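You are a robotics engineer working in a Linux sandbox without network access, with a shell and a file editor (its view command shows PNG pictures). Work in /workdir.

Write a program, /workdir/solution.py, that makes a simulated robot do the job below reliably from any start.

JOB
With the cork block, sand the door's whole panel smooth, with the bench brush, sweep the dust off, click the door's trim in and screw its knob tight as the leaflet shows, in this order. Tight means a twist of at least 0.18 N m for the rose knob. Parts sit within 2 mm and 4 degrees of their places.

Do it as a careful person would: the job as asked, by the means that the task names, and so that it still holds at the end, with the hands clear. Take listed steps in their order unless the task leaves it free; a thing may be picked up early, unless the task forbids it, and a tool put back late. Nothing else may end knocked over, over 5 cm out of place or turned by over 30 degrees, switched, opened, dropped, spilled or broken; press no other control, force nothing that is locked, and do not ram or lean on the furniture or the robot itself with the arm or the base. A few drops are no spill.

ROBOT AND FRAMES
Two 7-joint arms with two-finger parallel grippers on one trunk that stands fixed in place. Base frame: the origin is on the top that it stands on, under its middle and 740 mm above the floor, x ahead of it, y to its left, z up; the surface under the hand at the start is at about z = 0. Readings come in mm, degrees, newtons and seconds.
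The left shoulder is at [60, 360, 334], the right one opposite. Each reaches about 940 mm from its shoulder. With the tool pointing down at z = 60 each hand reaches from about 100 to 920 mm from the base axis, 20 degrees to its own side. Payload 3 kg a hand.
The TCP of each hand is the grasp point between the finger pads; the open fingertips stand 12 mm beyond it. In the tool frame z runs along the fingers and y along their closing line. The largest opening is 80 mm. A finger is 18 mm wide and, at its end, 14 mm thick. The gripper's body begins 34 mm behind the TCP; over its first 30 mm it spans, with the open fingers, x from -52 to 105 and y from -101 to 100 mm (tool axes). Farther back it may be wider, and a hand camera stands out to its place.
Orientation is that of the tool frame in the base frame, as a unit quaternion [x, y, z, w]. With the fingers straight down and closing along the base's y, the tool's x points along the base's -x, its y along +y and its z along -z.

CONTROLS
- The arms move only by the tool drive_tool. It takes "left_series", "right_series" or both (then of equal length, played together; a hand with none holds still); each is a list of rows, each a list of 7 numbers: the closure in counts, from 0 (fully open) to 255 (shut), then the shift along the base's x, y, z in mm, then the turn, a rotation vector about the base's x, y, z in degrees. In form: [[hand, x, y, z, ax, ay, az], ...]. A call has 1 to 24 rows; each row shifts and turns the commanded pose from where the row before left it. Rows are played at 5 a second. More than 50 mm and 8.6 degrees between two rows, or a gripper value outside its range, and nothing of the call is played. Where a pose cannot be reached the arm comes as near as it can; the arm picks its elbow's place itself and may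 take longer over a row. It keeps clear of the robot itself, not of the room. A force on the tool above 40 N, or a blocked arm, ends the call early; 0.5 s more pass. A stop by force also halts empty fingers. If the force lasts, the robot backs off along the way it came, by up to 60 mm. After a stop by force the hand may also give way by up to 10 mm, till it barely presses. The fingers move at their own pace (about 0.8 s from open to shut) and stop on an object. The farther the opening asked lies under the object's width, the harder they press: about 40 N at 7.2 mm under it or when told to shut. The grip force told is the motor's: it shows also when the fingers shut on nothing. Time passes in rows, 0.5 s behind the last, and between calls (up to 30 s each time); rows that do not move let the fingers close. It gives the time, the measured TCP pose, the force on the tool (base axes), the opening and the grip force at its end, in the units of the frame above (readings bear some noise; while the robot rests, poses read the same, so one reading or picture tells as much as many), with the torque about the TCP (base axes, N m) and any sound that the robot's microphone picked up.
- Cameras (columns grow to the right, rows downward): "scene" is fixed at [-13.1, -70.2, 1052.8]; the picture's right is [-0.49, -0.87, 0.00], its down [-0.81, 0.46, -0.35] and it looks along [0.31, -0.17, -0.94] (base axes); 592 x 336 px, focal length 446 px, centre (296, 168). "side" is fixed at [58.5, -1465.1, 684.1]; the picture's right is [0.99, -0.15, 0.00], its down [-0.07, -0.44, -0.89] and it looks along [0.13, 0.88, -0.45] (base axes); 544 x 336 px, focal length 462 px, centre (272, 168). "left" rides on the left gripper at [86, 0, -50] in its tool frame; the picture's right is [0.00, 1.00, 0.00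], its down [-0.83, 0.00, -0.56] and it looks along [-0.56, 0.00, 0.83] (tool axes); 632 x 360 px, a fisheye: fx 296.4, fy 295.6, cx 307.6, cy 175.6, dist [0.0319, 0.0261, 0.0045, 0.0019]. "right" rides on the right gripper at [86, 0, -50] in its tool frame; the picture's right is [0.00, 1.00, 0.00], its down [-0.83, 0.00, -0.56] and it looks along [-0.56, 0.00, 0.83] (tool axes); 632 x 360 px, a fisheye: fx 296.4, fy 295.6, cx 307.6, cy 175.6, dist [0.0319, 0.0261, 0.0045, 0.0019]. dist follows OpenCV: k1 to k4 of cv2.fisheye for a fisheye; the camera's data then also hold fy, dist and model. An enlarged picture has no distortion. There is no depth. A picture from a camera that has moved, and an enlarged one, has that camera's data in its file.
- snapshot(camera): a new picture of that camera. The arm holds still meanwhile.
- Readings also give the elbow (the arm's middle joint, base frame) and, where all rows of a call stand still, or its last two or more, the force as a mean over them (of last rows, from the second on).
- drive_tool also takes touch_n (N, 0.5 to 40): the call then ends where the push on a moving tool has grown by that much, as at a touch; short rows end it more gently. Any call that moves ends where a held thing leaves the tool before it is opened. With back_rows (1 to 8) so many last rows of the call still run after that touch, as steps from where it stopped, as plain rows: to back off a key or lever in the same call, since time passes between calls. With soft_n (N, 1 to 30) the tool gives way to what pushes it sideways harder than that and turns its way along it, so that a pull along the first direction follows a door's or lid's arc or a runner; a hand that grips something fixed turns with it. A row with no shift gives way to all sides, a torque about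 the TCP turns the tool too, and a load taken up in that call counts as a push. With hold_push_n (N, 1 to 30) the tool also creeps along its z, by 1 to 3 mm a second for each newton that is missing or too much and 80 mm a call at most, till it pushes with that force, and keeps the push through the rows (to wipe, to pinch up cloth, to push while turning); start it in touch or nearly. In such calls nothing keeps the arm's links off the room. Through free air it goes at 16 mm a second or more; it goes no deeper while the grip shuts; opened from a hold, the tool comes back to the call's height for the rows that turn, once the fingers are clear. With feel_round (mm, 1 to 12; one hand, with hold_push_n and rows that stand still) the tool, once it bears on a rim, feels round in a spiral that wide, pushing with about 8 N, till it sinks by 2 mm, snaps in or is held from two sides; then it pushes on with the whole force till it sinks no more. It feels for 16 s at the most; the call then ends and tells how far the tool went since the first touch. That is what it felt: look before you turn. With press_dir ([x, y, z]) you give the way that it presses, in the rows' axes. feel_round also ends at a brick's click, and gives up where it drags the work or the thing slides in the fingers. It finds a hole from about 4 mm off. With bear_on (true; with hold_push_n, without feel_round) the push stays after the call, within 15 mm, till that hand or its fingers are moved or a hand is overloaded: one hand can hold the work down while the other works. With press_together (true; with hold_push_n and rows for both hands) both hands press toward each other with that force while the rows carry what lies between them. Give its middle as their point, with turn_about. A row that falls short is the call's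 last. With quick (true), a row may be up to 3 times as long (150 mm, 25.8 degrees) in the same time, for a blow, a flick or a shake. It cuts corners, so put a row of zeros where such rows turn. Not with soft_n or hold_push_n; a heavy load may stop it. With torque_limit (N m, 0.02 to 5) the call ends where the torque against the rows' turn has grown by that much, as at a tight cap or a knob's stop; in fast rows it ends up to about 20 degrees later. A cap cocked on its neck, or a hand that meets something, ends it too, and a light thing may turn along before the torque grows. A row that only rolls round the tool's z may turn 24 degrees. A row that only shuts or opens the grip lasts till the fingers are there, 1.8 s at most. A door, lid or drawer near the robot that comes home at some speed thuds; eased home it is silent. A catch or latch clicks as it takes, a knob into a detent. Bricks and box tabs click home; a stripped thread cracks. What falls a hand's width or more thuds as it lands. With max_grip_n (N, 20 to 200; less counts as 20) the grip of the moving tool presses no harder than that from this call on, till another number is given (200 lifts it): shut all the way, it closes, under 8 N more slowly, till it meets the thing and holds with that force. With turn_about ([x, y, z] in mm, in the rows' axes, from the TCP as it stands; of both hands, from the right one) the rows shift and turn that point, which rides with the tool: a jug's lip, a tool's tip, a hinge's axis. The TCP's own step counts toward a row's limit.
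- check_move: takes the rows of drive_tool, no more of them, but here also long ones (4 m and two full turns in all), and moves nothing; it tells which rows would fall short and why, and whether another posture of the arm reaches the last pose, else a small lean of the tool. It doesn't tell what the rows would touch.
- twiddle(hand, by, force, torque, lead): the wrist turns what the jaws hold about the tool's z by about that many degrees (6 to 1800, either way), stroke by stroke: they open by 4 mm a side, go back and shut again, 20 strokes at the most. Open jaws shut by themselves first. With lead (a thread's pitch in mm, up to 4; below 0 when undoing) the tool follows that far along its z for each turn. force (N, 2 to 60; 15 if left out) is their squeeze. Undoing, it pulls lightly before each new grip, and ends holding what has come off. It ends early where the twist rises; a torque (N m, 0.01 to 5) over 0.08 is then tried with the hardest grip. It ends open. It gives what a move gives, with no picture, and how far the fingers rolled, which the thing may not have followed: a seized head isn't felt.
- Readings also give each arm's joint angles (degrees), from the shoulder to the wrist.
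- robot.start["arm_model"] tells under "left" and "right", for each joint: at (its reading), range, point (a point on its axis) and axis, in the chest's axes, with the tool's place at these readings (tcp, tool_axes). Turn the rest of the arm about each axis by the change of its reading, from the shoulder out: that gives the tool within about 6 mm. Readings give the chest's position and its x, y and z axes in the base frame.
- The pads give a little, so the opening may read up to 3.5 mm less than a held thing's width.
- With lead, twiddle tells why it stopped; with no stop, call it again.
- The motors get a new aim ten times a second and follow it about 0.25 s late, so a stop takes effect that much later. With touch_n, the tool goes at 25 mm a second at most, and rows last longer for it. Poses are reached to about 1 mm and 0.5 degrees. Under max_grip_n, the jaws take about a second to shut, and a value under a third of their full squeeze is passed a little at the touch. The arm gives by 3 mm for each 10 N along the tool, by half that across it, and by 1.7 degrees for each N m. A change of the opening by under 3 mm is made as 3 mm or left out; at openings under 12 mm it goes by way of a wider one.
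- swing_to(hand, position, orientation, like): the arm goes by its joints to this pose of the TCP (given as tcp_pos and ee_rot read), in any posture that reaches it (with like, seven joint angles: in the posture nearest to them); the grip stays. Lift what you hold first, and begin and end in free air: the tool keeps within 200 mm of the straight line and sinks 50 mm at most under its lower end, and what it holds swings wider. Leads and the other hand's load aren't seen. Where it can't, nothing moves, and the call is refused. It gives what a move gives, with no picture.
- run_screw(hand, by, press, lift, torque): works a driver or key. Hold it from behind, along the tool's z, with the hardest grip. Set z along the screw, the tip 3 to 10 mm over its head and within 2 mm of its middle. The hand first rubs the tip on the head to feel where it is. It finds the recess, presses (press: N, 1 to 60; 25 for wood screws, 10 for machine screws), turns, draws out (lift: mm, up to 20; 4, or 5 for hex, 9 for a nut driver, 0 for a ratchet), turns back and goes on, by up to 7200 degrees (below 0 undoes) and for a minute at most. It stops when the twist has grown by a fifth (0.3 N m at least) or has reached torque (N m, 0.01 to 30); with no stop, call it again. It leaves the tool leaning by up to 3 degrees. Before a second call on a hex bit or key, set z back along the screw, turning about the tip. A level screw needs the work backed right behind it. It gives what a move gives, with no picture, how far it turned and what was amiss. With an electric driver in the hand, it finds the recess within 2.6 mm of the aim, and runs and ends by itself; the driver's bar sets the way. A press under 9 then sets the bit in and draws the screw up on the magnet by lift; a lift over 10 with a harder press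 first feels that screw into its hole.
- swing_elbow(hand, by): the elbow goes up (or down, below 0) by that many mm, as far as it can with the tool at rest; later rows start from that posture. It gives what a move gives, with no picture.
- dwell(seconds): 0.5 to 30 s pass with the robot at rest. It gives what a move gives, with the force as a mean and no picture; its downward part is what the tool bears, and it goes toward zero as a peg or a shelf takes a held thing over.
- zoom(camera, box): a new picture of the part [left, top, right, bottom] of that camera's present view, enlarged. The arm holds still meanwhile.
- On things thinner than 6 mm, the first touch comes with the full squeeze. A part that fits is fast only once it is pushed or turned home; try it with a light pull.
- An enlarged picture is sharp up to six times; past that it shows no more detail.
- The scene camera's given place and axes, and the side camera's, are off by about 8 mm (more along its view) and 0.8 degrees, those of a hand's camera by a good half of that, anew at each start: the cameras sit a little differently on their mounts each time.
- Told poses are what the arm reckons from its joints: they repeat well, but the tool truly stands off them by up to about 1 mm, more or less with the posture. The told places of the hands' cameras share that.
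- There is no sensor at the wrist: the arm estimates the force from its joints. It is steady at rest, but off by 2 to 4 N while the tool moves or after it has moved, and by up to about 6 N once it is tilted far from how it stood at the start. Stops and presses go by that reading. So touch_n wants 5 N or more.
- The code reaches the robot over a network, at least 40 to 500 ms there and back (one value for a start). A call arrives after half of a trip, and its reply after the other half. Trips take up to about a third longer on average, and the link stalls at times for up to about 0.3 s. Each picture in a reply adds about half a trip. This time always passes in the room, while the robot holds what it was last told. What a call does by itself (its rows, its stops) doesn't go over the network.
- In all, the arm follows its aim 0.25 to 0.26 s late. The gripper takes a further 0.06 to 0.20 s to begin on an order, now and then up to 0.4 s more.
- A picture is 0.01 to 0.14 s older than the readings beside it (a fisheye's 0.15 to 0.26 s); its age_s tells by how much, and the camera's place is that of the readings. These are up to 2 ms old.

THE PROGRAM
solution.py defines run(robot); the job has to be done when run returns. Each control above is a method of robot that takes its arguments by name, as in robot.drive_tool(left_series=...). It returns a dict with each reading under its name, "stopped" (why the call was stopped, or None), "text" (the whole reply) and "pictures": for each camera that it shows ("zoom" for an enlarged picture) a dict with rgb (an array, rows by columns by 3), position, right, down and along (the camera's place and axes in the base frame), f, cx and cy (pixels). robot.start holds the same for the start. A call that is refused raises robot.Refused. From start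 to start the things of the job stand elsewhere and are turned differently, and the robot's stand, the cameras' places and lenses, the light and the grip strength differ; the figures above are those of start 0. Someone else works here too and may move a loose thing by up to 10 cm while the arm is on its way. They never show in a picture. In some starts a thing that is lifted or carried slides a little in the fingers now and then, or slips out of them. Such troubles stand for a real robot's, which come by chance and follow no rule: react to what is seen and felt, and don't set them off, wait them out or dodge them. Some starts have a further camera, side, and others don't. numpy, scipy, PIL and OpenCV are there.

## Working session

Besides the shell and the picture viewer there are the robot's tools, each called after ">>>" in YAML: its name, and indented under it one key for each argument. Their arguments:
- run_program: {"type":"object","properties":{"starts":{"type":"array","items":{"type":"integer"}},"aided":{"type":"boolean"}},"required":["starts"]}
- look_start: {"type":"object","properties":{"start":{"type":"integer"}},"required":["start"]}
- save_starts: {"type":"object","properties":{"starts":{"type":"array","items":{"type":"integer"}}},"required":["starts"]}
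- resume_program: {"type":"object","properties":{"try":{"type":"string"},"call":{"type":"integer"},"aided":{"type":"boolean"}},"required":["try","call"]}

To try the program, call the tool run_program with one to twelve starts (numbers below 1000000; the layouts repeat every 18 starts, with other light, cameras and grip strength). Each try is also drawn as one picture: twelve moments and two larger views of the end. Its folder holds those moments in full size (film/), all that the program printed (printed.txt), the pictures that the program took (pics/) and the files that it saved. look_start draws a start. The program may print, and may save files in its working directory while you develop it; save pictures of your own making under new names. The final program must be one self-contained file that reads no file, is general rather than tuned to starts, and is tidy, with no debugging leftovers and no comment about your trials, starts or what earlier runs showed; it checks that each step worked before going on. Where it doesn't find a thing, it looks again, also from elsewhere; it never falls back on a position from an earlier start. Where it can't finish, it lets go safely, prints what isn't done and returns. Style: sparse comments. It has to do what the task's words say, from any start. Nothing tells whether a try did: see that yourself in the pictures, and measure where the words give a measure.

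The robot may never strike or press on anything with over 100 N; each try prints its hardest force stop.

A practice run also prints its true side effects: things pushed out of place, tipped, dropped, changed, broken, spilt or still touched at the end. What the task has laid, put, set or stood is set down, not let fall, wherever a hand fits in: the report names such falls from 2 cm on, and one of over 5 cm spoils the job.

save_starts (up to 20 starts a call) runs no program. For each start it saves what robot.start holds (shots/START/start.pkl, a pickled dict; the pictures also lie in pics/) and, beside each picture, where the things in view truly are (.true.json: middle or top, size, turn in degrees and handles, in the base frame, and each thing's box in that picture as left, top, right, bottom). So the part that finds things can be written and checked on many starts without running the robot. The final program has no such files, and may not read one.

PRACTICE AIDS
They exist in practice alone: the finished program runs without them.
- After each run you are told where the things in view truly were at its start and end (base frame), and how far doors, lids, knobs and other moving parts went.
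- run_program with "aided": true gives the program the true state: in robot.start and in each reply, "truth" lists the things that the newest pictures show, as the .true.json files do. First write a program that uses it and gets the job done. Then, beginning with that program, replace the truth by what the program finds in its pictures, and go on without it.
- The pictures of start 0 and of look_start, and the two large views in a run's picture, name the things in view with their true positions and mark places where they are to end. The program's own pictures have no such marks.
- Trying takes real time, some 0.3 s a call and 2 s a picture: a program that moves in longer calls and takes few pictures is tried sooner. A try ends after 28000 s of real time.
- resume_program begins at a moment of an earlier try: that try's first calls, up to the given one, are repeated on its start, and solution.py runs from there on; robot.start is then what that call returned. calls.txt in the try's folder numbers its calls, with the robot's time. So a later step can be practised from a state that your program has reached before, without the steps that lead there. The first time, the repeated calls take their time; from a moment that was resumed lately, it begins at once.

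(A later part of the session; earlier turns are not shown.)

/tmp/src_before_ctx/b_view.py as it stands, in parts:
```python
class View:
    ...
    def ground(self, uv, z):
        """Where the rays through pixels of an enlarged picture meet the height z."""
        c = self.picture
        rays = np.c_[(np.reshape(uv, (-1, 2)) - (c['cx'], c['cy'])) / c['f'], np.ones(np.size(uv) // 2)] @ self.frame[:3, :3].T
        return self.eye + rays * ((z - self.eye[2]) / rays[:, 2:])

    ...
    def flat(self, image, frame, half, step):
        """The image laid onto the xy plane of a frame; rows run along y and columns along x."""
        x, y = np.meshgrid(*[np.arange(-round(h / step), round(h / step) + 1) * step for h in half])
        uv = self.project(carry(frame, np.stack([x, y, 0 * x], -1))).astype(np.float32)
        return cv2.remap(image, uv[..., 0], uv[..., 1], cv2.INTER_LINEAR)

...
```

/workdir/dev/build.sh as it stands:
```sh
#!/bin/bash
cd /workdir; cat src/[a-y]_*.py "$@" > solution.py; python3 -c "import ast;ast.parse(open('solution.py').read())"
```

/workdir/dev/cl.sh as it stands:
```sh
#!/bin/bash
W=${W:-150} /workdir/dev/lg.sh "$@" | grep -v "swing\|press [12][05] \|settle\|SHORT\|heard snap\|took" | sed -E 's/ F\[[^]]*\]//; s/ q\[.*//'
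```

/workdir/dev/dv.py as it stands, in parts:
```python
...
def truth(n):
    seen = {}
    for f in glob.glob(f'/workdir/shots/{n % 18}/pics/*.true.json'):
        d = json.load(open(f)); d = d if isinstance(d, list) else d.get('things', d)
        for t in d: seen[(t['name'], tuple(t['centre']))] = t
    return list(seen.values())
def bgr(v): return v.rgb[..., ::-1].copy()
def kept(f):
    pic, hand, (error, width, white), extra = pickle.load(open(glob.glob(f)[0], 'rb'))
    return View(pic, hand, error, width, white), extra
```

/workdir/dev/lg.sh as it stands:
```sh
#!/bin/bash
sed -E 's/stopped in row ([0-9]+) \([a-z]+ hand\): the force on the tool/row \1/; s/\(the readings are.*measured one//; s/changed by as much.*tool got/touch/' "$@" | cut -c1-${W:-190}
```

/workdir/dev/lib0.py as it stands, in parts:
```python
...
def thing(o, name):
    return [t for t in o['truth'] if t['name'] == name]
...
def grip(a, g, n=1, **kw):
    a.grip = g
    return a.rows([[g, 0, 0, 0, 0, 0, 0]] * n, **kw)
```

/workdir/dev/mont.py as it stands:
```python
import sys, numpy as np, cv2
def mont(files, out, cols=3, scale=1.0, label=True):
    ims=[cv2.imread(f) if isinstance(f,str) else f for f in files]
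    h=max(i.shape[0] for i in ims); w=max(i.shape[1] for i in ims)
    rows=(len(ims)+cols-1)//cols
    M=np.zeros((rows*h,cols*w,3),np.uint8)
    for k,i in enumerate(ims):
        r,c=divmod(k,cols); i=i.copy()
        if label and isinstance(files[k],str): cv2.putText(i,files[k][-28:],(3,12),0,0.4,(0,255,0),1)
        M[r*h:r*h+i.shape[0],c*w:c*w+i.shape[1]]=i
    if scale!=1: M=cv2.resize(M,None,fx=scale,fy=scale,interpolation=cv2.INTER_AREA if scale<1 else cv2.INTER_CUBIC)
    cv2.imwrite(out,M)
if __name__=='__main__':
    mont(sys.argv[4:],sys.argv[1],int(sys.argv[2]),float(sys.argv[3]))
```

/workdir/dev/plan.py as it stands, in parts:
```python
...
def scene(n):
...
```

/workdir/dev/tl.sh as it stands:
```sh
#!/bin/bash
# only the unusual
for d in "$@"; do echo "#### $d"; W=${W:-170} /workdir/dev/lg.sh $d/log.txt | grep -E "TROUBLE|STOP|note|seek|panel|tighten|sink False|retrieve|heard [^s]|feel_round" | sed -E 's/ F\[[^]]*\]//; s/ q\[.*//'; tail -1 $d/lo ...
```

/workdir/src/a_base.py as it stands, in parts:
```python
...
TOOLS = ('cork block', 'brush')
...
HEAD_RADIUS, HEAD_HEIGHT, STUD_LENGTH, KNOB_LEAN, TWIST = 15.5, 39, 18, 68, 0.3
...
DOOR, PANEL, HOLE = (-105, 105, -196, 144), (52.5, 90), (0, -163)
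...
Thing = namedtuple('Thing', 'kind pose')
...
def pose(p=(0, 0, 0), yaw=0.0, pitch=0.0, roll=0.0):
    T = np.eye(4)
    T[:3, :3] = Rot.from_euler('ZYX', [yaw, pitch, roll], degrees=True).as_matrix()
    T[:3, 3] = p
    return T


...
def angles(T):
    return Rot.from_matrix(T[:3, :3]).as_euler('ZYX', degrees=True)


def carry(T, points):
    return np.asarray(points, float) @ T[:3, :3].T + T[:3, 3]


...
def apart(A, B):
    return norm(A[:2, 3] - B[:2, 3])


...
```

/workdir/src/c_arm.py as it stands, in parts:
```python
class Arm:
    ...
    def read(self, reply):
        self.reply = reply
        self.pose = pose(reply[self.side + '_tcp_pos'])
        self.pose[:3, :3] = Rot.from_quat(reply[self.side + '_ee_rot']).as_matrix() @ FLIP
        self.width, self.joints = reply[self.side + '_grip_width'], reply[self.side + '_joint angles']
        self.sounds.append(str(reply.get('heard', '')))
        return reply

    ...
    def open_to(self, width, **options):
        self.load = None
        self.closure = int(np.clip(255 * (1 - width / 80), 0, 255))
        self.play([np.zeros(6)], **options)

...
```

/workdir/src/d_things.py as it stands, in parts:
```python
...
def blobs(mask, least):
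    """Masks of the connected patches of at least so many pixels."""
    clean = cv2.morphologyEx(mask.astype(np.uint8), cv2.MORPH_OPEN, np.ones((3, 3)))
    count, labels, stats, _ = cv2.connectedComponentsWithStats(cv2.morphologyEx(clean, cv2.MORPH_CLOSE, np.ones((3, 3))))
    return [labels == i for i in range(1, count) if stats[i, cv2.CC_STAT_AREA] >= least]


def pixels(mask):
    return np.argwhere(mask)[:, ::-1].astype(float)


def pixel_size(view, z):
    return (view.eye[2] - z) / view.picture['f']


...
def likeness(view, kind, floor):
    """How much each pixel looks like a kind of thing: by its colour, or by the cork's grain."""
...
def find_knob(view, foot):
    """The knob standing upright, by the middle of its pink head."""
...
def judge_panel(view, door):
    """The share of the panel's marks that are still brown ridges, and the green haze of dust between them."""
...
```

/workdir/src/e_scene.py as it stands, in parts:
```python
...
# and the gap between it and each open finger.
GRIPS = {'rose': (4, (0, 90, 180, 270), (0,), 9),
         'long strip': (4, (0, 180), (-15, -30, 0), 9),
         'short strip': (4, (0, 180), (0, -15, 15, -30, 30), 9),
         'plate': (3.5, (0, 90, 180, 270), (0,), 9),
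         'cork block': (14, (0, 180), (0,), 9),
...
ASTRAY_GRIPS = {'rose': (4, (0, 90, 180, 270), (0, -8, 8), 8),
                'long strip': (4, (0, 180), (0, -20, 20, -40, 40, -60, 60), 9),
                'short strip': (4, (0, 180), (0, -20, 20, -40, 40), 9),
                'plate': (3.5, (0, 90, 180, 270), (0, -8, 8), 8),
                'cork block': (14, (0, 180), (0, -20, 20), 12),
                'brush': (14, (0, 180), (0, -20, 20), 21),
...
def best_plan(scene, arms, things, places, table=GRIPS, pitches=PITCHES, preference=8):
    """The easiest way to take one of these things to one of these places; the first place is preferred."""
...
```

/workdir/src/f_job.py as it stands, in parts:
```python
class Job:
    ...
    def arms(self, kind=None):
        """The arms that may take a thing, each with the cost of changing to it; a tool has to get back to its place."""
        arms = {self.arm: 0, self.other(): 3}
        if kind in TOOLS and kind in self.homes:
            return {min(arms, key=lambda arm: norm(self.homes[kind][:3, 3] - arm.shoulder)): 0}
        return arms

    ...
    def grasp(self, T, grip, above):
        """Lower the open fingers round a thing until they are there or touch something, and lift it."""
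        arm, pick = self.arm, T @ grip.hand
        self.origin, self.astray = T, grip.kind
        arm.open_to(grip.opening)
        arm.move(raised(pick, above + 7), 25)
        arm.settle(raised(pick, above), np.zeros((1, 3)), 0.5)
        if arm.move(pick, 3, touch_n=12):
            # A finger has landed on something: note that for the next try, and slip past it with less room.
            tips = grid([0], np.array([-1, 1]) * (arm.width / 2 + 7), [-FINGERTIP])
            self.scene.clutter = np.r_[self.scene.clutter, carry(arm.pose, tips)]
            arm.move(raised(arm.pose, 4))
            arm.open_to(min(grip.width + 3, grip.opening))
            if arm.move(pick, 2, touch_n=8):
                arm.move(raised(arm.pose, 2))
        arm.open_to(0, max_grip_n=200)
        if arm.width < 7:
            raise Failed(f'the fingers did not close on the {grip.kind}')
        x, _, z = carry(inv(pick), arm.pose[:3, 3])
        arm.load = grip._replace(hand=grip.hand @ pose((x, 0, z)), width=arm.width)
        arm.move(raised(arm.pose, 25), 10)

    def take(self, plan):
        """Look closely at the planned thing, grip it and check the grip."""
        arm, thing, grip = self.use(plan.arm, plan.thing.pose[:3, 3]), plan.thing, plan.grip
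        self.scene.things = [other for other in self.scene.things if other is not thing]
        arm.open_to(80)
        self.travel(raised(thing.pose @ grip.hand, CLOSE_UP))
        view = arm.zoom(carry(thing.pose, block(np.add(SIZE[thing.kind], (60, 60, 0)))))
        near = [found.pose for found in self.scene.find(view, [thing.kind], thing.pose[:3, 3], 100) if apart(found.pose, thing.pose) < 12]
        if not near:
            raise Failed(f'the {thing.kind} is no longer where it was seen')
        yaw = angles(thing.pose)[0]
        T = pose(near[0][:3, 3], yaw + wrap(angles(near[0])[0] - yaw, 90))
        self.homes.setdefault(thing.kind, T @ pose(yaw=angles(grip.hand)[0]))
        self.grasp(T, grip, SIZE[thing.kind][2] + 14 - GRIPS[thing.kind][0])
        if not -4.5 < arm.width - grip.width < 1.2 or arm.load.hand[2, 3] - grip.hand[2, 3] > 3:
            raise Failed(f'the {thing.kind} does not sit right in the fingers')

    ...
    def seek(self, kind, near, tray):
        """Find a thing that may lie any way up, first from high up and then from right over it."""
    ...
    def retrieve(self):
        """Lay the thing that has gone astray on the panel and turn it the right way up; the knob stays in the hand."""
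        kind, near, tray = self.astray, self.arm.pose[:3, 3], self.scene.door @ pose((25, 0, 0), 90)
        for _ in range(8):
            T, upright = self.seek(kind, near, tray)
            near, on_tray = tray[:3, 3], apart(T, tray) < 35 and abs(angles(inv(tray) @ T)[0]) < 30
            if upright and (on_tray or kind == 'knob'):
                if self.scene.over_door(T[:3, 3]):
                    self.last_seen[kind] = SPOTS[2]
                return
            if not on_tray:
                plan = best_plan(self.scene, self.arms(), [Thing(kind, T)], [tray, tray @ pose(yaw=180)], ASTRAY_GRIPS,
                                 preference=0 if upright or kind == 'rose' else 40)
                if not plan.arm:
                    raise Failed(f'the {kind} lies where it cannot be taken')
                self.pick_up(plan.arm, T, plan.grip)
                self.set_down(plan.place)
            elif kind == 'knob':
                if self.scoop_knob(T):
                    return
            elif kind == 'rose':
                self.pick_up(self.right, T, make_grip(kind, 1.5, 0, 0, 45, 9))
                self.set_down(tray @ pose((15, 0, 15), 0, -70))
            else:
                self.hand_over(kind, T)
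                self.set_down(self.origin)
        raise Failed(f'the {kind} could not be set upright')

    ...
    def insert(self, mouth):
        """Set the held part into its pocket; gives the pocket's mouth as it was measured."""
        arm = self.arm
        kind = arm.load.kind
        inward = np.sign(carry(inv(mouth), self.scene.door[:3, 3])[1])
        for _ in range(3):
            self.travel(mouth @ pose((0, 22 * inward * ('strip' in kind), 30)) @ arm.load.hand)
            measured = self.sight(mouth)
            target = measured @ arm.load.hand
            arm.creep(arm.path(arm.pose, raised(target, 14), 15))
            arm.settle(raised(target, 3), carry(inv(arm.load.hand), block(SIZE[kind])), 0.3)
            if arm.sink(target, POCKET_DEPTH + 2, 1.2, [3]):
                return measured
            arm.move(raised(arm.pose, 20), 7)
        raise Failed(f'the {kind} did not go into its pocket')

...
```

```bash
cd /workdir; python3 - <<'E'
import re
def sub(f,a,b):
    s=open(f).read(); assert s.count(a)==1,(f,a,s.count(a)); open(f,'w').write(s.replace(a,b))
e='src/e_scene.py'; f='src/f_job.py'
sub(e,"""GRIPS = {'rose': (4, (0, 90, 180, 270), (0,), 9),
         'long strip': (4, (0, 180), (-15, -30, 0), 9),
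         'short strip': (4, (0, 180), (0, -15, 15, -30, 30), 9),
         'plate': (3.5,""","""GRIPS = {'rose': (5, (0, 90, 180, 270), (0,), 9),
         'long strip': (4.5, (0, 180), (-15, -30, 0), 9),
         'short strip': (4.5, (0, 180), (0, -15, 15, -30, 30), 9),
         'plate': (4,""")
sub(f,"POCKET_DEPTH + 2, 1.2, [3]","POCKET_DEPTH + 2, 0.8, [3]")
sub(f,"""        self.origin, self.astray = T, grip.kind
        arm.open_to(grip.opening)""","""        arm.open_to(grip.opening)""")
sub(f,"""        x, _, z = carry(inv(pick), arm.pose[:3, 3])
""","""        self.origin, self.astray = T, grip.kind
        self.homes.setdefault(grip.kind, T @ pose(yaw=angles(grip.hand)[0]))
        x, _, z = carry(inv(pick), arm.pose[:3, 3])
""")
sub(f,"""        self.homes.setdefault(thing.kind, T @ pose(yaw=angles(grip.hand)[0]))
""","")
sub(f,"""        kind, near, tray = self.astray, self.arm.pose[:3, 3], self.scene.door @ pose((25, 0, 0), 90)
        for _ in range(8):
            T, upright = self.seek(kind, near, tray)
            near, on_tray = tray[:3, 3], apart(T, tray) < 35 and abs(angles(inv(tray) @ T)[0]) < 30
""","""        kind, near, tray = self.astray, self.arm.pose[:3, 3], self.scene.door @ pose((25, 0, 0), 90)
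        for _ in range(8):
            T, upright = self.seek(kind, near, tray)
            ready = upright and kind in TOOLS
            near, on_tray = tray[:3, 3], apart(T, tray) < 35 and (ready or abs(angles(inv(tray) @ T)[0]) < 30)
""")
sub(f,"""                plan = best_plan(self.scene, self.arms(), [Thing(kind, T)], [tray, tray @ pose(yaw=180)], ASTRAY_GRIPS,
""","""                places = [(self.scene.door if ready else tray) @ pose(yaw=yaw) for yaw in (0, 180)]
                plan = best_plan(self.scene, self.arms(), [Thing(kind, T)], places, ASTRAY_GRIPS,
""")
E
dev/build.sh dev/tail.py
```

```text
(no output)
```

>>> run_program:
  starts: [23,24,25,26]

```text
start 23: the program ran to its end; ended at 922 s after 475 calls; force stops 1, the hardest at 40 N; side effects: none; picture: runs/039_start23/film.png
truly, at the start (base frame, mm): cork block middle [189.0, -558.0, 20.0], turned -6.0 degrees; rough door paint middle [335.0, -284.0, 31.0], turned -90.0 degrees; bench brush middle [192.0, -659.0, 25.0], turned -9.0 degrees; door dust middle [335.0, -284.0, 31.0], turned -90.0 degrees; leaf backplate middle [360.0, -608.0, 6.0], turned -80.0 degrees; corner rose middle [374.0, 106.0, 10.0], turned -70.0 degrees; corner rose middle [379.0, 51.0, 10.0], turned -84.0 degrees; corner rose middle [581.0, 73.0, 10.0], turned -65.0 degrees; corner rose middle [434.0, 41.0, 10.0], turned -115.0 degrees; long beading strip middle [297.0, -55.0, 8.0], turned 1.0 degrees; long beading strip middle [282.0, -14.0, 8.0], turned 2.0 degrees; short beading strip middle [166.0, 28.0, 8.0], turned -95.0 degrees; short beading strip middle [243.0, 92.0, 8.0], turned -98.0 degrees; rose knob middle [460.0, -581.0, 33.0], turned -88.0 degrees; door leaflet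 middle [580.0, -227.0, 133.0], turned -92.0 degrees; knob holder middle [460.0, -581.0, 13.0], turned -88.0 degrees
truly, at the end (base frame, mm): cork block middle [189.0, -559.0, 20.0], turned -6.0 degrees; rough door paint middle [335.0, -284.0, 31.0], turned -90.0 degrees; bench brush middle [193.0, -660.0, 25.0], turned -10.0 degrees; door dust middle [335.0, -284.0, 31.0], turned -90.0 degrees; leaf backplate middle [335.0, -447.0, 30.0], turned -90.0 degrees; corner rose middle [261.0, -172.0, 35.0], turned -90.0 degrees; corner rose middle [409.0, -396.0, 35.0], turned -89.0 degrees; corner rose middle [409.0, -172.0, 35.0], turned -90.0 degrees; corner rose middle [261.0, -396.0, 35.0], turned -90.0 degrees; long beading strip middle [409.0, -284.0, 33.0], turned -90.0 degrees; long beading strip middle [261.0, -284.0, 33.0], turned -90.0 degrees; short beading strip middle [335.0, -172.0, 33.0], turned -90.0 degrees; short beading strip middle [335.0, -396.0, 33.0], turned -90.0 degrees; rose knob middle [335.0, -447.0, 43.0], turned -112.0 degrees; foam roller middle [385.0, 570.0, 50.0], turned 0.0 degrees; rose sleeve middle [285.0, 670.0, 48.0], turned 0.0 degrees
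The job is done.

start 24: the program ran to its end; ended at 965 s after 485 calls; force stops 2, the hardest at 40 N; side effects: none; picture: runs/039_start24/film.png
truly, at the start (base frame, mm): cork block middle [280.0, -562.0, 20.0], turned 10.0 degrees; rough door paint middle [335.0, -284.0, 31.0], turned -90.0 degrees; bench brush middle [295.0, -648.0, 25.0], turned -12.0 degrees; door dust middle [335.0, -284.0, 31.0], turned -90.0 degrees; leaf backplate middle [426.0, -660.0, 6.0], turned -106.0 degrees; corner rose middle [307.0, 33.0, 10.0], turned -95.0 degrees; corner rose middle [378.0, 69.0, 10.0], turned -128.0 degrees; corner rose middle [521.0, 125.0, 10.0], turned -56.0 degrees; corner rose middle [503.0, 43.0, 10.0], turned -95.0 degrees; long beading strip middle [335.0, -81.0, 8.0], turned 1.0 degrees; long beading strip middle [364.0, -32.0, 8.0], turned 4.0 degrees; short beading strip middle [184.0, 53.0, 8.0], turned -103.0 degrees; short beading strip middle [188.0, 99.0, 8.0], turned -92.0 degrees; rose knob middle [510.0, -580.0, 33.0], turned -70.0 degrees; door leaflet middle [597.0, -238.0, 133.0], turned -91.0 degrees; knob holder middle [510.0, -580.0, 13.0], turned -70.0 degrees
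truly, at the end (base frame, mm): cork block middle [280.0, -563.0, 20.0], turned 8.0 degrees; rough door paint middle [335.0, -284.0, 31.0], turned -90.0 degrees; bench brush middle [296.0, -649.0, 25.0], turned -12.0 degrees; door dust middle [335.0, -284.0, 31.0], turned -90.0 degrees; leaf backplate middle [335.0, -447.0, 30.0], turned -90.0 degrees; corner rose middle [261.0, -396.0, 35.0], turned -90.0 degrees; corner rose middle [261.0, -172.0, 35.0], turned -90.0 degrees; corner rose middle [409.0, -396.0, 35.0], turned -90.0 degrees; corner rose middle [409.0, -172.0, 35.0], turned -90.0 degrees; long beading strip middle [409.0, -284.0, 33.0], turned -90.0 degrees; long beading strip middle [261.0, -284.0, 33.0], turned -90.0 degrees; short beading strip middle [335.0, -172.0, 33.0], turned -90.0 degrees; short beading strip middle [335.0, -396.0, 33.0], turned -90.0 degrees; rose knob middle [335.0, -447.0, 43.0], turned -105.0 degrees; foam roller middle [385.0, 570.0, 50.0], turned 0.0 degrees; ribbed sleeve middle [395.0, 670.0, 48.0], turned 0.0 degrees
The job is done.

start 25: the program ran to its end; ended at 939 s after 472 calls; force stops 1, the hardest at 40 N; side effects: none; picture: runs/039_start25/film.png
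truly, at the start (base frame, mm): cork block middle [281.0, -568.0, 20.0], turned -10.0 degrees; rough door paint middle [335.0, -284.0, 31.0], turned -90.0 degrees; bench brush middle [194.0, -677.0, 25.0], turned -8.0 degrees; door dust middle [335.0, -284.0, 31.0], turned -90.0 degrees; leaf backplate middle [525.0, -637.0, 6.0], turned -82.0 degrees; corner rose middle [377.0, 98.0, 10.0], turned -82.0 degrees; corner rose middle [474.0, -30.0, 10.0], turned -83.0 degrees; corner rose middle [464.0, 134.0, 10.0], turned -121.0 degrees; corner rose middle [434.0, 60.0, 10.0], turned -77.0 degrees; long beading strip middle [364.0, -80.0, 8.0], turned -1.0 degrees; long beading strip middle [319.0, -39.0, 8.0], turned 4.0 degrees; short beading strip middle [277.0, 23.0, 8.0], turned -88.0 degrees; short beading strip middle [186.0, 79.0, 8.0], turned -110.0 degrees; rose knob middle [500.0, -549.0, 33.0], turned -60.0 degrees; door leaflet middle [610.0, -268.0, 133.0], turned -90.0 degrees; knob holder middle [500.0, -549.0, 13.0], turned -60.0 degrees
truly, at the end (base frame, mm): cork block middle [282.0, -569.0, 20.0], turned -9.0 degrees; rough door paint middle [335.0, -284.0, 31.0], turned -90.0 degrees; bench brush middle [194.0, -677.0, 25.0], turned -8.0 degrees; door dust middle [335.0, -284.0, 31.0], turned -90.0 degrees; leaf backplate middle [335.0, -447.0, 30.0], turned -90.0 degrees; corner rose middle [409.0, -396.0, 35.0], turned -90.0 degrees; corner rose middle [409.0, -172.0, 35.0], turned -90.0 degrees; corner rose middle [261.0, -172.0, 35.0], turned -90.0 degrees; corner rose middle [261.0, -396.0, 35.0], turned -90.0 degrees; long beading strip middle [409.0, -284.0, 33.0], turned -90.0 degrees; long beading strip middle [261.0, -284.0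, 33.0], turned -90.0 degrees; short beading strip middle [335.0, -396.0, 33.0], turned -90.0 degrees; short beading strip middle [335.0, -172.0, 33.0], turned -90.0 degrees; rose knob middle [335.0, -447.0, 43.0], turned -80.0 degrees; rose sleeve middle [285.0, 670.0, 48.0], turned 0.0 degrees; wooden core middle [265.0, 580.0, 50.0], turned 0.0 degrees
Trouble: the fingers did not close on the short strip
The job is done.

start 26: the program ran to its end; ended at 1274 s after 583 calls; force stops 1, the hardest at 40 N; side effects: none; picture: runs/039_start26/film.png
truly, at the start (base frame, mm): cork block middle [399.0, -558.0, 20.0], turned -2.0 degrees; rough door paint middle [335.0, -284.0, 31.0], turned -90.0 degrees; bench brush middle [298.0, -690.0, 25.0], turned 1.0 degrees; door dust middle [335.0, -284.0, 31.0], turned -90.0 degrees; leaf backplate middle [375.0, -636.0, 6.0], turned -91.0 degrees; corner rose middle [329.0, 65.0, 10.0], turned -93.0 degrees; corner rose middle [380.0, 41.0, 10.0], turned -107.0 degrees; corner rose middle [490.0, 133.0, 10.0], turned -132.0 degrees; corner rose middle [526.0, 34.0, 10.0], turned -61.0 degrees; long beading strip middle [317.0, -71.0, 8.0], turned 8.0 degrees; long beading strip middle [363.0, -6.0, 8.0], turned -3.0 degrees; short beading strip middle [179.0, 16.0, 8.0], turned -112.0 degrees; short beading strip middle [242.0, 94.0, 8.0], turned -89.0 degrees; rose knob middle [529.0, -581.0, 33.0], turned -117.0 degrees; door leaflet middle [570.0, -275.0, 133.0], turned -91.0 degrees; knob holder middle [529.0, -581.0, 13.0], turned -117.0 degrees
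truly, at the end (base frame, mm): cork block middle [399.0, -558.0, 20.0], turned -1.0 degrees; rough door paint middle [335.0, -284.0, 31.0], turned -90.0 degrees; bench brush middle [298.0, -690.0, 25.0], turned 0.0 degrees; door dust middle [335.0, -284.0, 31.0], turned -90.0 degrees; leaf backplate middle [335.0, -447.0, 30.0], turned -90.0 degrees; corner rose middle [409.0, -396.0, 35.0], turned -89.0 degrees; corner rose middle [409.0, -172.0, 35.0], turned -90.0 degrees; corner rose middle [261.0, -172.0, 35.0], turned -90.0 degrees; corner rose middle [261.0, -396.0, 35.0], turned -90.0 degrees; long beading strip middle [409.0, -284.0, 33.0], turned -90.0 degrees; long beading strip middle [261.0, -284.0, 33.0], turned -90.0 degrees; short beading strip middle [335.0, -172.0, 33.0], turned -90.0 degrees; short beading strip middle [335.0, -396.0, 33.0], turned -90.0 degrees; rose knob middle [335.0, -447.0, 43.0], turned 38.0 degrees; foam roller middle [385.0, 570.0, 50.0], turned 0.0 degrees; rose sleeve middle [285.0, 670.0, 48.0], turned 0.0 degrees
Trouble: the panel is still dusty
Trouble: the fingers did not close on the rose
Trouble: the knob did not go into its hole
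The job is done.
```

```bash
cd /workdir; dev/tl.sh runs/039_start2[3456] | grep -v "torque grew\|fingers rolled\|twist at the wrist\|^Trouble\|is done"; for f in runs/039*/log.txt; do grep -E "sink" $f | awk '{printf " %s%s", ($2=="True"?"":"F"), $3}'; echo; done
```

```text
#### runs/039_start23
  panel [0.1 1.6]
  panel [0.  0.2]
   STOP row 3 passed its limit at 40 N  r t386 p[ 260.5 -175.3   59.5] a[90.4 20.3  0.1] w0.0
    tighten True r t906 p[ 335.  -447.3   60.9] a[36.5 -0.3  0. ] w46.0
== call 474 t919 <lambda>
#### runs/039_start24
  panel [0.  1.7]
  panel [0.  0.1]
   STOP row 4 passed its limit at 40 N  r t383 p[ 260.4 -175.2   60.3] a[89.8 20.4 -0. ] w0.3
   note ['left hand out of reach, approached as far as the arm can: row 6 (row 6: the arm would meet the other arm; short by 6.0 mm and 0.0 degrees)']
   note ['left hand out of reach, approached as far as the arm can: row 13 (row 13: the arm is stretched; short by 8.0 mm and 0.0 degrees)']
    tighten False r t908 p[ 335.4 -447.1   61. ] a[-34.3   0.    0. ] w47.0
   STOP row 4 passed its limit at 40 N  r t912 p[ 334.7 -446.8   61. ] a[14.3  0.2  0.1] w29.9
    tighten False r t920 p[ 334.9 -446.5   60.9] a[-45.9   0.2   0.2] w46.1
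    tighten True r t949 p[ 335.3 -446.6   61.2] a[44.   0.1  0. ] w46.1
== call 484 t961 <lambda>
#### runs/039_start25
  panel [0.1 2.3]
  panel [ 0.  -0.2]
   STOP stopped in row 3 (right hand): it sank and bears again, or is held from two sides; the commanded pose is now the measured one r t416 p[ 410.  -172.7   45.2] a[ 0.
   note ['the right tool went since the first touch: [-0.8, -0.3, 0.2]']
    press 9 {'feel_round': 3} r t416 p[ 410.  -172.7   45.2] a[ 0.  10.2  0.5] w28.9
   STOP stopped in row 3 (left hand): it sank and bears again, or is held from two sides; the commanded pose is now the measured one l t488 p[ 260.9 -285.4   42.5] a[-89.
   note ['the left tool went since the first touch: [-0.3, -0.3, -0.1]']
    press 9 {'feel_round': 3} l t488 p[ 260.9 -285.4   42.5] a[-89.8   0.2   0.1] w13.2
   note ['left hand out of reach, approached as far as the arm can: row 6 (row 6: the arm would meet the other arm; short by 3.0 mm and 0.0 degrees)']
   note ['left hand out of reach, approached as far as the arm can: row 13 (row 13: the arm is stretched; short by 10.0 mm and 0.0 degrees)']
TROUBLE Failed('the fingers did not close on the short strip') r t644 p[186.5  79.8  18.7] a[-20.7  20.   -0.1] w0.0
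   STOP row 3 passed its limit at 40 N  r t736 p[ 335.7 -446.8   44.8] a[-90.1  19.6   0.1] w65.6
   note ['the right tool went since the first touch: [0.1, 0.5, -0.1]']
    press 9 {'feel_round': 3} r t736 p[ 335.7 -446.8   44.8] a[-90.1  19.6   0.1] w65.6
    tighten False r t902 p[ 334.5 -446.4   61.1] a[-43.5   0.2  -0.1] w47.0
    tighten True r t923 p[ 335.7 -447.    61.1] a[33.7  0.3 -0.2] w46.2
== call 471 t936 <lambda>
#### runs/039_start26
  panel [0.  3.2]
  panel [0. 3.]
TROUBLE Failed('the panel is still dusty') r t219 p[ 364.8 -283.1  203. ] a[-0.3 29.9 -0.3] w79.6
  panel [0.  1.4]
   STOP row 3 passed its limit at 40 N  r t466 p[ 261.4 -175.2   59.7] a[90.1 19.7  0.5] w0.5
TROUBLE Failed('the fingers did not close on the rose') l t509 p[379.   39.8  19.5] a[-107.4   19.9    0.5] w0.0
   note ['the right tool went since the first touch: [-3.4, 0.2, -0.3]']
    press 9 {'feel_round': 3} r t908 p[ 331.6 -446.    79.3] a[-59.9  19.8   0.2] w29.8
   note ['the right tool went since the first touch: [5.9, -1.5, -0.5]']
    press 9 {'feel_round': 6} r t925 p[ 337.6 -447.5   78.7] a[-60.   20.6   0.2] w29.8
    sink False 0.9 r t925 p[ 337.6 -447.5   78.7] a[-60.   20.6   0.2] w29.8
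   note ['the right tool went since the first touch: [-2.5, -0.4, -0.2]']
    press 9 {'feel_round': 3} r t955 p[ 331.8 -446.8   78.6] a[-60.   19.3   0.1] w29.8
   note ['the right tool went since the first touch: [5.7, -2.0, -0.3]']
    press 9 {'feel_round': 6} r t972 p[ 337.8 -448.3   78.5] a[-59.7  19.9   0.4] w29.8
    sink False 1.1 r t972 p[ 337.8 -448.3   78.5] a[-59.7  19.9   0.4] w29.8
   note ['the right tool went since the first touch: [-2.9, 0.2, -0.1]']
    press 9 {'feel_round': 3} r t997 p[ 332.2 -446.4   78.3] a[-61.1  19.7  -0.1] w29.8
   note ['the right tool went since the first touch: [5.8, -1.2, -0.3]']
    press 9 {'feel_round': 6} r t1014 p[ 338.  -447.5   77.9] a[-60.   20.1   0.2] w29.8
    sink False 1.7 r t1014 p[ 338.  -447.5   77.9] a[-60.   20.1   0.2] w29.8
TROUBLE Failed('the knob did not go into its hole') r t1014 p[ 338.  -447.5   77.9] a[-60.   20.1   0.2] w29.8
== call 475 t1027 retrieve knob
  seek knob [ 533.8 -585.    26. ] -90 not upright
  seek knob [ 357.8 -283.2   30. ] 119 upright
    tighten False r t1190 p[ 334.8 -447.4   60.3] a[-111.3    0.2    0.4] w47.0
    tighten True r t1258 p[ 335.5 -447.3   60. ] a[-30.3   0.    0.1] w46.9
== call 582 t1271 <lambda>
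 3.4 3.2 2.9 2.7 3.6 3.2 3.1 3.4 4.0 11.7
 3.0 2.9 3.6 3.0 3.8 3.6 3.1 2.9 2.1 12.3
 3.1 3.5 2.7 1.9 2.9 3.1 2.8 2.9 3.5 11.6
 3.1 2.8 2.8 2.7 3.2 3.2 3.4 3.3 2.9 F0.9 F1.1 F1.7 11.5
```

```bash
cd /workdir; ls runs/039_start26/*.pkl | grep -i "inspect\|take" | head; dev/cl.sh runs/039_start26/log.txt | sed -n 1,32p; cat /tmp/z.py; python3 /tmp/z.py 3 0.6 'runs/039_start2[56]/*inspect*.pkl'
```

```text
runs/039_start26/012_take.pkl
runs/039_start26/013_inspect_panel.pkl
runs/039_start26/015_take.pkl
runs/039_start26/016_inspect_panel.pkl
runs/039_start26/018_take.pkl
runs/039_start26/019_inspect_panel.pkl
runs/039_start26/022_take.pkl
runs/039_start26/025_take.pkl
runs/039_start26/028_take.pkl
runs/039_start26/031_take.pkl
== call 0 t0 g
door [ 334.54 -283.64   29.98] [0.05 0.08 0.02] [-4.28 -1.18  6.78  0.18 -0.51 -0.3 ] [-1.13  0.98  7.42  0.3   0.17  0.37]
== call 34 t54 sand
plan cork block right cost 10 at [ 399. -557.   -0.] -1 grip [ 0.  0. 28.] [ 0. 20.] 64 to [ 335. -284.] 0
  lowered 0.3 r t97 p[ 335.1 -284.5   58.1] a[-0.  20.1 -0.2] w52.6
    press 12  r t98 p[ 335.3 -284.2   58. ] a[-0.  20.1 -0.2] w52.6
  lowered -0.4 r t144 p[ 398.7 -558.2   27.4] a[-0.1 20.   0.2] w52.4
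  panel [0.  3.2]
== call 79 t153 sweep
plan brush right cost 2 at [ 299. -689.   -0.] 0 grip [ 0.  0. 41.] [ 0. 20.] 54 to [ 335. -284.] 0
  lowered -0.0 r t184 p[ 333.4 -284.1   71.6] a[ 0.  20.1  0. ] w35.8
    press 7  r t186 p[ 333.7 -284.    71.3] a[-0.  20.  -0.1] w35.8
  lowered -0.5 r t210 p[ 297.3 -689.8   41.1] a[-0.  20.  -0.1] w35.6
  panel [0. 3.]
TROUBLE Failed('the panel is still dusty') r t219 p[ 364.8 -283.1  203. ] a[-0.3 29.9 -0.3] w79.6
== call 108 t222 sweep
plan brush right cost 2 at [ 299. -690.   -0.] -2 grip [ 0.  0. 41.] [ 0. 20.] 54 to [ 335. -284.] 0
  lowered -0.0 r t254 p[ 334.7 -283.1   71.4] a[ 0.1 20.2  0. ] w35.6
    press 7  r t256 p[ 334.8 -283.1   71.4] a[ 0.1 20.2  0. ] w35.6
  lowered -0.7 r t281 p[ 297.1 -689.2   40.7] a[-0.  20.  -0.2] w35.6
  panel [0.  1.4]
== call 136 t290 (('rose', -74, -112, 0),)
plan rose right cost 6 at [526.  34.  -0.] 30 grip [ 0.  0. 20.] [ 0. 28.] 48 to [ 261. -396.] 0
    sight part [-0.07  0.21  0.47] [-0.15 -0.12 -0.03] mouth [0.41 0.19 0.04] [ 0.12  0.   -0.  ]
    sink True 3.1 r t350 p[ 261.3 -396.    46.4] a[ 0.3 28.1 -0.3] w29.2
== call 174 t362 (('rose', 74, -112, 0),)
plan rose right cost 2 at [328.  65.  -0.] -2 grip [ 0.  0. 19.] [ 0. 20.] 48 to [ 409. -396.] 0
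    sight part [0.53 0.17 0.78] [ 0.06  0.   -0.04] mouth [ 0.24 -0.15  0.07] [ 0.06 -0.    0.  ]
    sink True 2.8 r t408 p[ 409.8 -396.    45.8] a[-0.  20.1 -0.2] w29.2
== call 206 t420 (('rose', -74, 112, 0),)
plan rose right cost 1 at [491. 134.  -0.] -42 grip [ 0.  0. 19.] [90. 20.] 48 to [ 260. -172.] 0
    sight part [-0.16 -0.05  0.93] [ 0.16 -0.28 -0.06] mouth [ 0.2  -0.27  0.2 ] [-0.01 -0.    0.  ]
exec(open('/workdir/dev/dv.py').read())
fs=sorted(sum([glob.glob(g) for g in sys.argv[3:]],[]))
mont([bgr(kept(f)[0]) for f in fs],'dev/m1.png',int(sys.argv[1]),float(sys.argv[2])); print([f[-22:-4] for f in fs])
['/013_inspect_panel', '/016_inspect_panel', '/013_inspect_panel', '/016_inspect_panel', '/019_inspect_panel']
```

View /workdir/dev/m1.png

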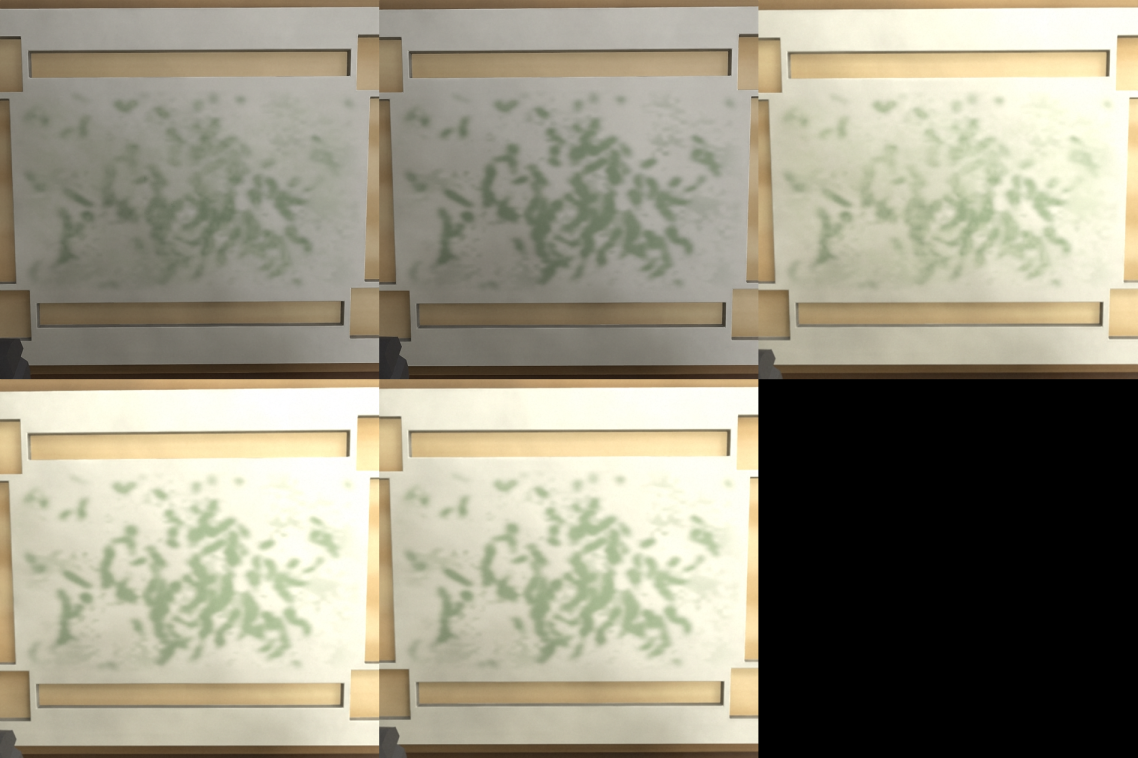

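```bash
cd /workdir; cat > /tmp/b8.py <<'E'
exec(open('/workdir/dev/dv.py').read())
import os
for run in sorted(glob.glob('runs/*')):
    fs=sorted(glob.glob(run+'/*inspect*.pkl'))
    if not fs: continue
    out=[]
    for f in fs:
        v,ex=kept(f); door=ex[2]
        logs = v.flat(cv2.GaussianBlur(v.logs, (0, 0), 1 / pixel_size(v, door[2, 3])), door, PANEL, 1)
        disc = cv2.getStructuringElement(cv2.MORPH_ELLIPSE, (25, 25))
        bh=cv2.morphologyEx(logs, cv2.MORPH_BLACKHAT, disc)
        r,h=judge_panel(v,door)
        out.append('[r%.1f h%.1f c%.3f %.3f sat%.0f]'%(r*100,h*100,np.percentile(bh[...,2],95),np.percentile(bh[...,0],95),100*(v.flat(v.rgb,door,PANEL,1).max(2)>250).mean()))
    print(run[5:],*out)
E
python3 /tmp/b8.py
```

```text
026_start22 [r0.0 h1.6 c0.193 0.178 sat0] [r0.0 h0.3 c0.298 0.277 sat0]
026_start27 [r0.3 h2.2 c0.198 0.183 sat0] [r1.4 h-0.1 c0.300 0.276 sat0]
027_start21 [r0.0 h2.1 c0.197 0.176 sat0] [r0.0 h-0.3 c0.297 0.267 sat0]
027_start35 [r0.1 h2.1 c0.194 0.175 sat0] [r0.0 h-0.1 c0.298 0.270 sat0]
038_start19 [r0.1 h2.8 c0.207 0.189 sat0] [r0.1 h-0.0 c0.305 0.278 sat0]
038_start20 [r0.2 h1.9 c0.199 0.179 sat0] [r0.1 h-0.5 c0.296 0.268 sat0]
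039_start23 [r0.1 h1.6 c0.204 0.183 sat0] [r0.0 h0.2 c0.303 0.275 sat0]
039_start24 [r0.0 h1.7 c0.205 0.187 sat0] [r0.0 h0.1 c0.303 0.280 sat0]
039_start25 [r0.1 h2.3 c0.205 0.188 sat0] [r0.0 h-0.2 c0.300 0.275 sat0]
039_start26 [r0.0 h3.2 c0.199 0.180 sat9] [r0.0 h3.0 c0.299 0.269 sat20] [r0.0 h1.4 c0.301 0.274 sat15]
```

```bash
cd /workdir; dev/cl.sh runs/039_start26/log.txt | awk '/set_knob/{p=1} p' | grep -v "note\|press 9"; ls runs/039_start26/*.pkl | grep -v state | tail -12; python3 /tmp/z.py 3 0.6 'runs/039_start26/05[1-9]*.pkl'
```

```text
== call 439 t856 set_knob
plan knob right cost 2 at [ 528. -581.    8.] 0 grip [ 0.  0. 43.] [-60.  20.] 49 to [ 335. -447.] 0
    sink False 0.9 r t925 p[ 337.6 -447.5   78.7] a[-60.   20.6   0.2] w29.8
    sink False 1.1 r t972 p[ 337.8 -448.3   78.5] a[-59.7  19.9   0.4] w29.8
    sink False 1.7 r t1014 p[ 338.  -447.5   77.9] a[-60.   20.1   0.2] w29.8
TROUBLE Failed('the knob did not go into its hole') r t1014 p[ 338.  -447.5   77.9] a[-60.   20.1   0.2] w29.8
  lowered -1.4 r t1024 p[ 533.5 -585.4   50.3] a[-60.1  19.8  -0.3] w29.8
== call 475 t1027 retrieve knob
  seek knob [ 533.8 -585.    26. ] -90 not upright
  picked up [ 0.  0. 17.] [ 0. 28.] dz 0.2 r t1056 p[ 533.9 -585.    67.9] a[-90.2  27.8  -0.4] w29.8
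  lowered 18.0 r t1067 p[ 359.3 -282.    65. ] a[90.2 28.2  0.2] w29.8
  seek knob [ 357.8 -283.2   30. ] 119 upright
== call 501 t1082 set_knob
plan knob right cost 1 at [ 359. -288.   30.] 0 grip [ 0.  0. 43.] [ 0. 20.] 49 to [ 335. -447.] 0
    sink True 11.5 r t1122 p[ 335.  -446.9   68.5] a[ 0.2 19.9  0. ] w29.8
== call 524 t1125 screw_knob
   STOP stopped in row 6 (right hand): the torque grew by the amount asked; the commanded pose is now the measured one r t1183 p[ 335.3 -447.4   60.7]
    tighten False r t1190 p[ 334.8 -447.4   60.3] a[-111.3    0.2    0.4] w47.0
   STOP stopped in row 6 (right hand): the torque grew by the amount asked; the commanded pose is now the measured one r t1244 p[ 335.3 -447.    60.6]
   STOP the twist at the wrist rose to the torque asked for r t1258 p[ 335.5 -447.3   60. ] a[-30.3   0.    0.1] w46.9
    tighten True r t1258 p[ 335.5 -447.3   60. ] a[-30.3   0.    0.1] w46.9
== call 582 t1271 <lambda>
runs/039_start26/046_sight.pkl
runs/039_start26/047_survey.pkl
runs/039_start26/048_take.pkl
runs/039_start26/049_sight.pkl
runs/039_start26/050_survey.pkl
runs/039_start26/051_take.pkl
runs/039_start26/052_look.pkl
runs/039_start26/053_look.pkl
runs/039_start26/054_look.pkl
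runs/039_start26/055_look.pkl
runs/039_start26/056_survey.pkl
runs/039_start26/057_take.pkl
['9_start26/051_take', '9_start26/052_look', '9_start26/053_look', '9_start26/054_look', '9_start26/055_look', 'start26/056_survey', '9_start26/057_take']
```

View /workdir/dev/m1.png

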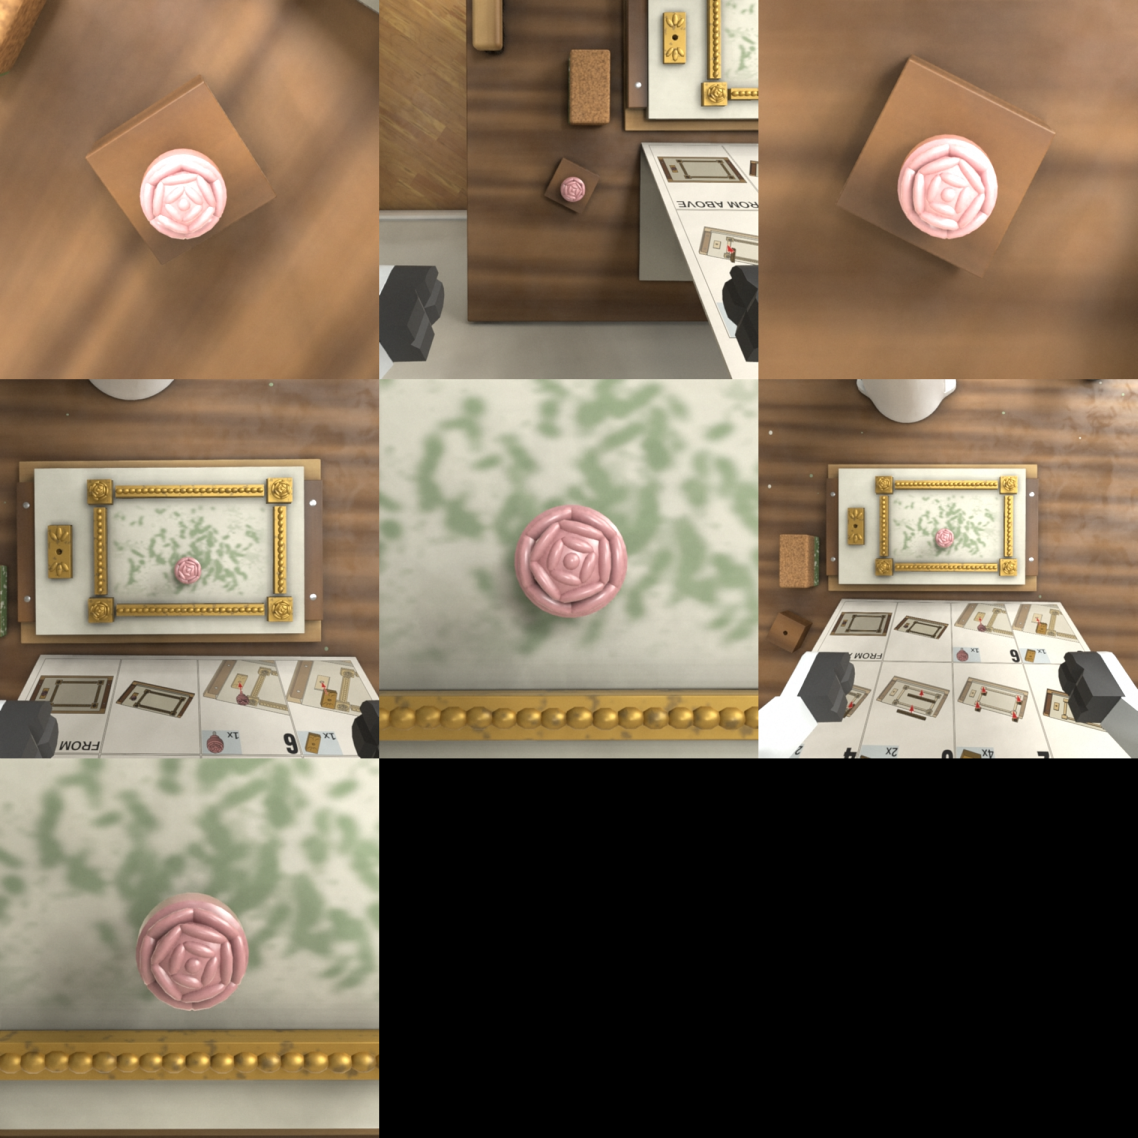

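```bash
cd /workdir; cat > /tmp/b9.py <<'E'
exec(open('/workdir/dev/dv.py').read())
ims=[]
for run in ['026_start22','027_start21','038_start19','038_start20','039_start23','039_start24','039_start25','039_start26']:
    n=int(run.split('start')[1]); c=np.array([t for t in truth(n) if 'rose knob' in t['name']][0]['centre'])
    fs=sorted(glob.glob('runs/%s/*_take.pkl'%run)); f=fs[-2] if n==26 else fs[-1]
    v,ex=kept(f); m=likeness(v,'knob',8)
    k=find_knob(v,8)
    size=int(6/pixel_size(v,8))*2+1
    out=[]
    for mask in blobs(cv2.morphologyEx(m,cv2.MORPH_CLOSE,cv2.getStructuringElement(cv2.MORPH_ELLIPSE,(size,size))),300/pixel_size(v,8)**2):
        mid,r=cv2.minEnclosingCircle(np.float32(v.ground(pixels(mask),8+HEAD_HEIGHT)[:,:2])); out.append((np.round(mid-c[:2],1),round(r,1)))
    print(run,(k.pose[:2,3]-c[:2]).round(1),out)
    im=bgr(v); im[m>0]=im[m>0]*[1,0.3,0.3]; ims.append(im)
mont(ims,'dev/m1.png',4,0.45)
E
python3 /tmp/b9.py; grep -h "sight part" runs/03[89]*/log.txt runs/02[67]*/log.txt | sed -E 's/mouth.*//; s/[][]/ /g' | awk '{ if ($3*$3>1.5 || $5*$5>3 || $7*$7>1) print }'
```

```text
026_start22 [ 0.3 -0.3] [(array([ 0.4, -0. ]), 17.4)]
027_start21 [0.1 0.5] [(array([0.1, 0.5]), 17.3)]
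038_start19 [1.2 0.4] [(array([1.5, 0.8]), 18.1)]
038_start20 [ 0.5 -1.4] [(array([ 0.4, -1.5]), 17.2)]
039_start23 [-0.1 -0.3] [(array([-0.2, -0.2]), 17.5)]
039_start24 [ 0.6 -0.5] [(array([ 0.6, -0.1]), 17.3)]
039_start25 [ 0.2 -0.7] [(array([ 0.5, -0.3]), 17.8)]
039_start26 [ 4.  -4.8] [(array([-0.1, -0.4]), 17.5)]
    sight part  -1.11  0.05  2.88   -0.33 -0.51  0.11  
    sight part   0.08  0.16 -1.92    0.02 -0.14 -0.02  
    sight part  -0.28  0.16  1.63   -0.24 -1.02  0.08  
    sight part  2.38 0.   1.45   -0.32  0.09  0.01  
    sight part  -3.74  0.03  0.22    0.27  0.07 -0.06  
    sight part  -3.49 -0.2   0.24   -0.29  0.01  0.08  
    sight part  -3.42  0.   -3.35   -0.36  0.02  0.09  
    sight part  -4.13  0.06  0.84   -0.13 -0.12  0.08  
    sight part  -3.88  0.25 -1.63   -0.18  0.02  0.07  
```

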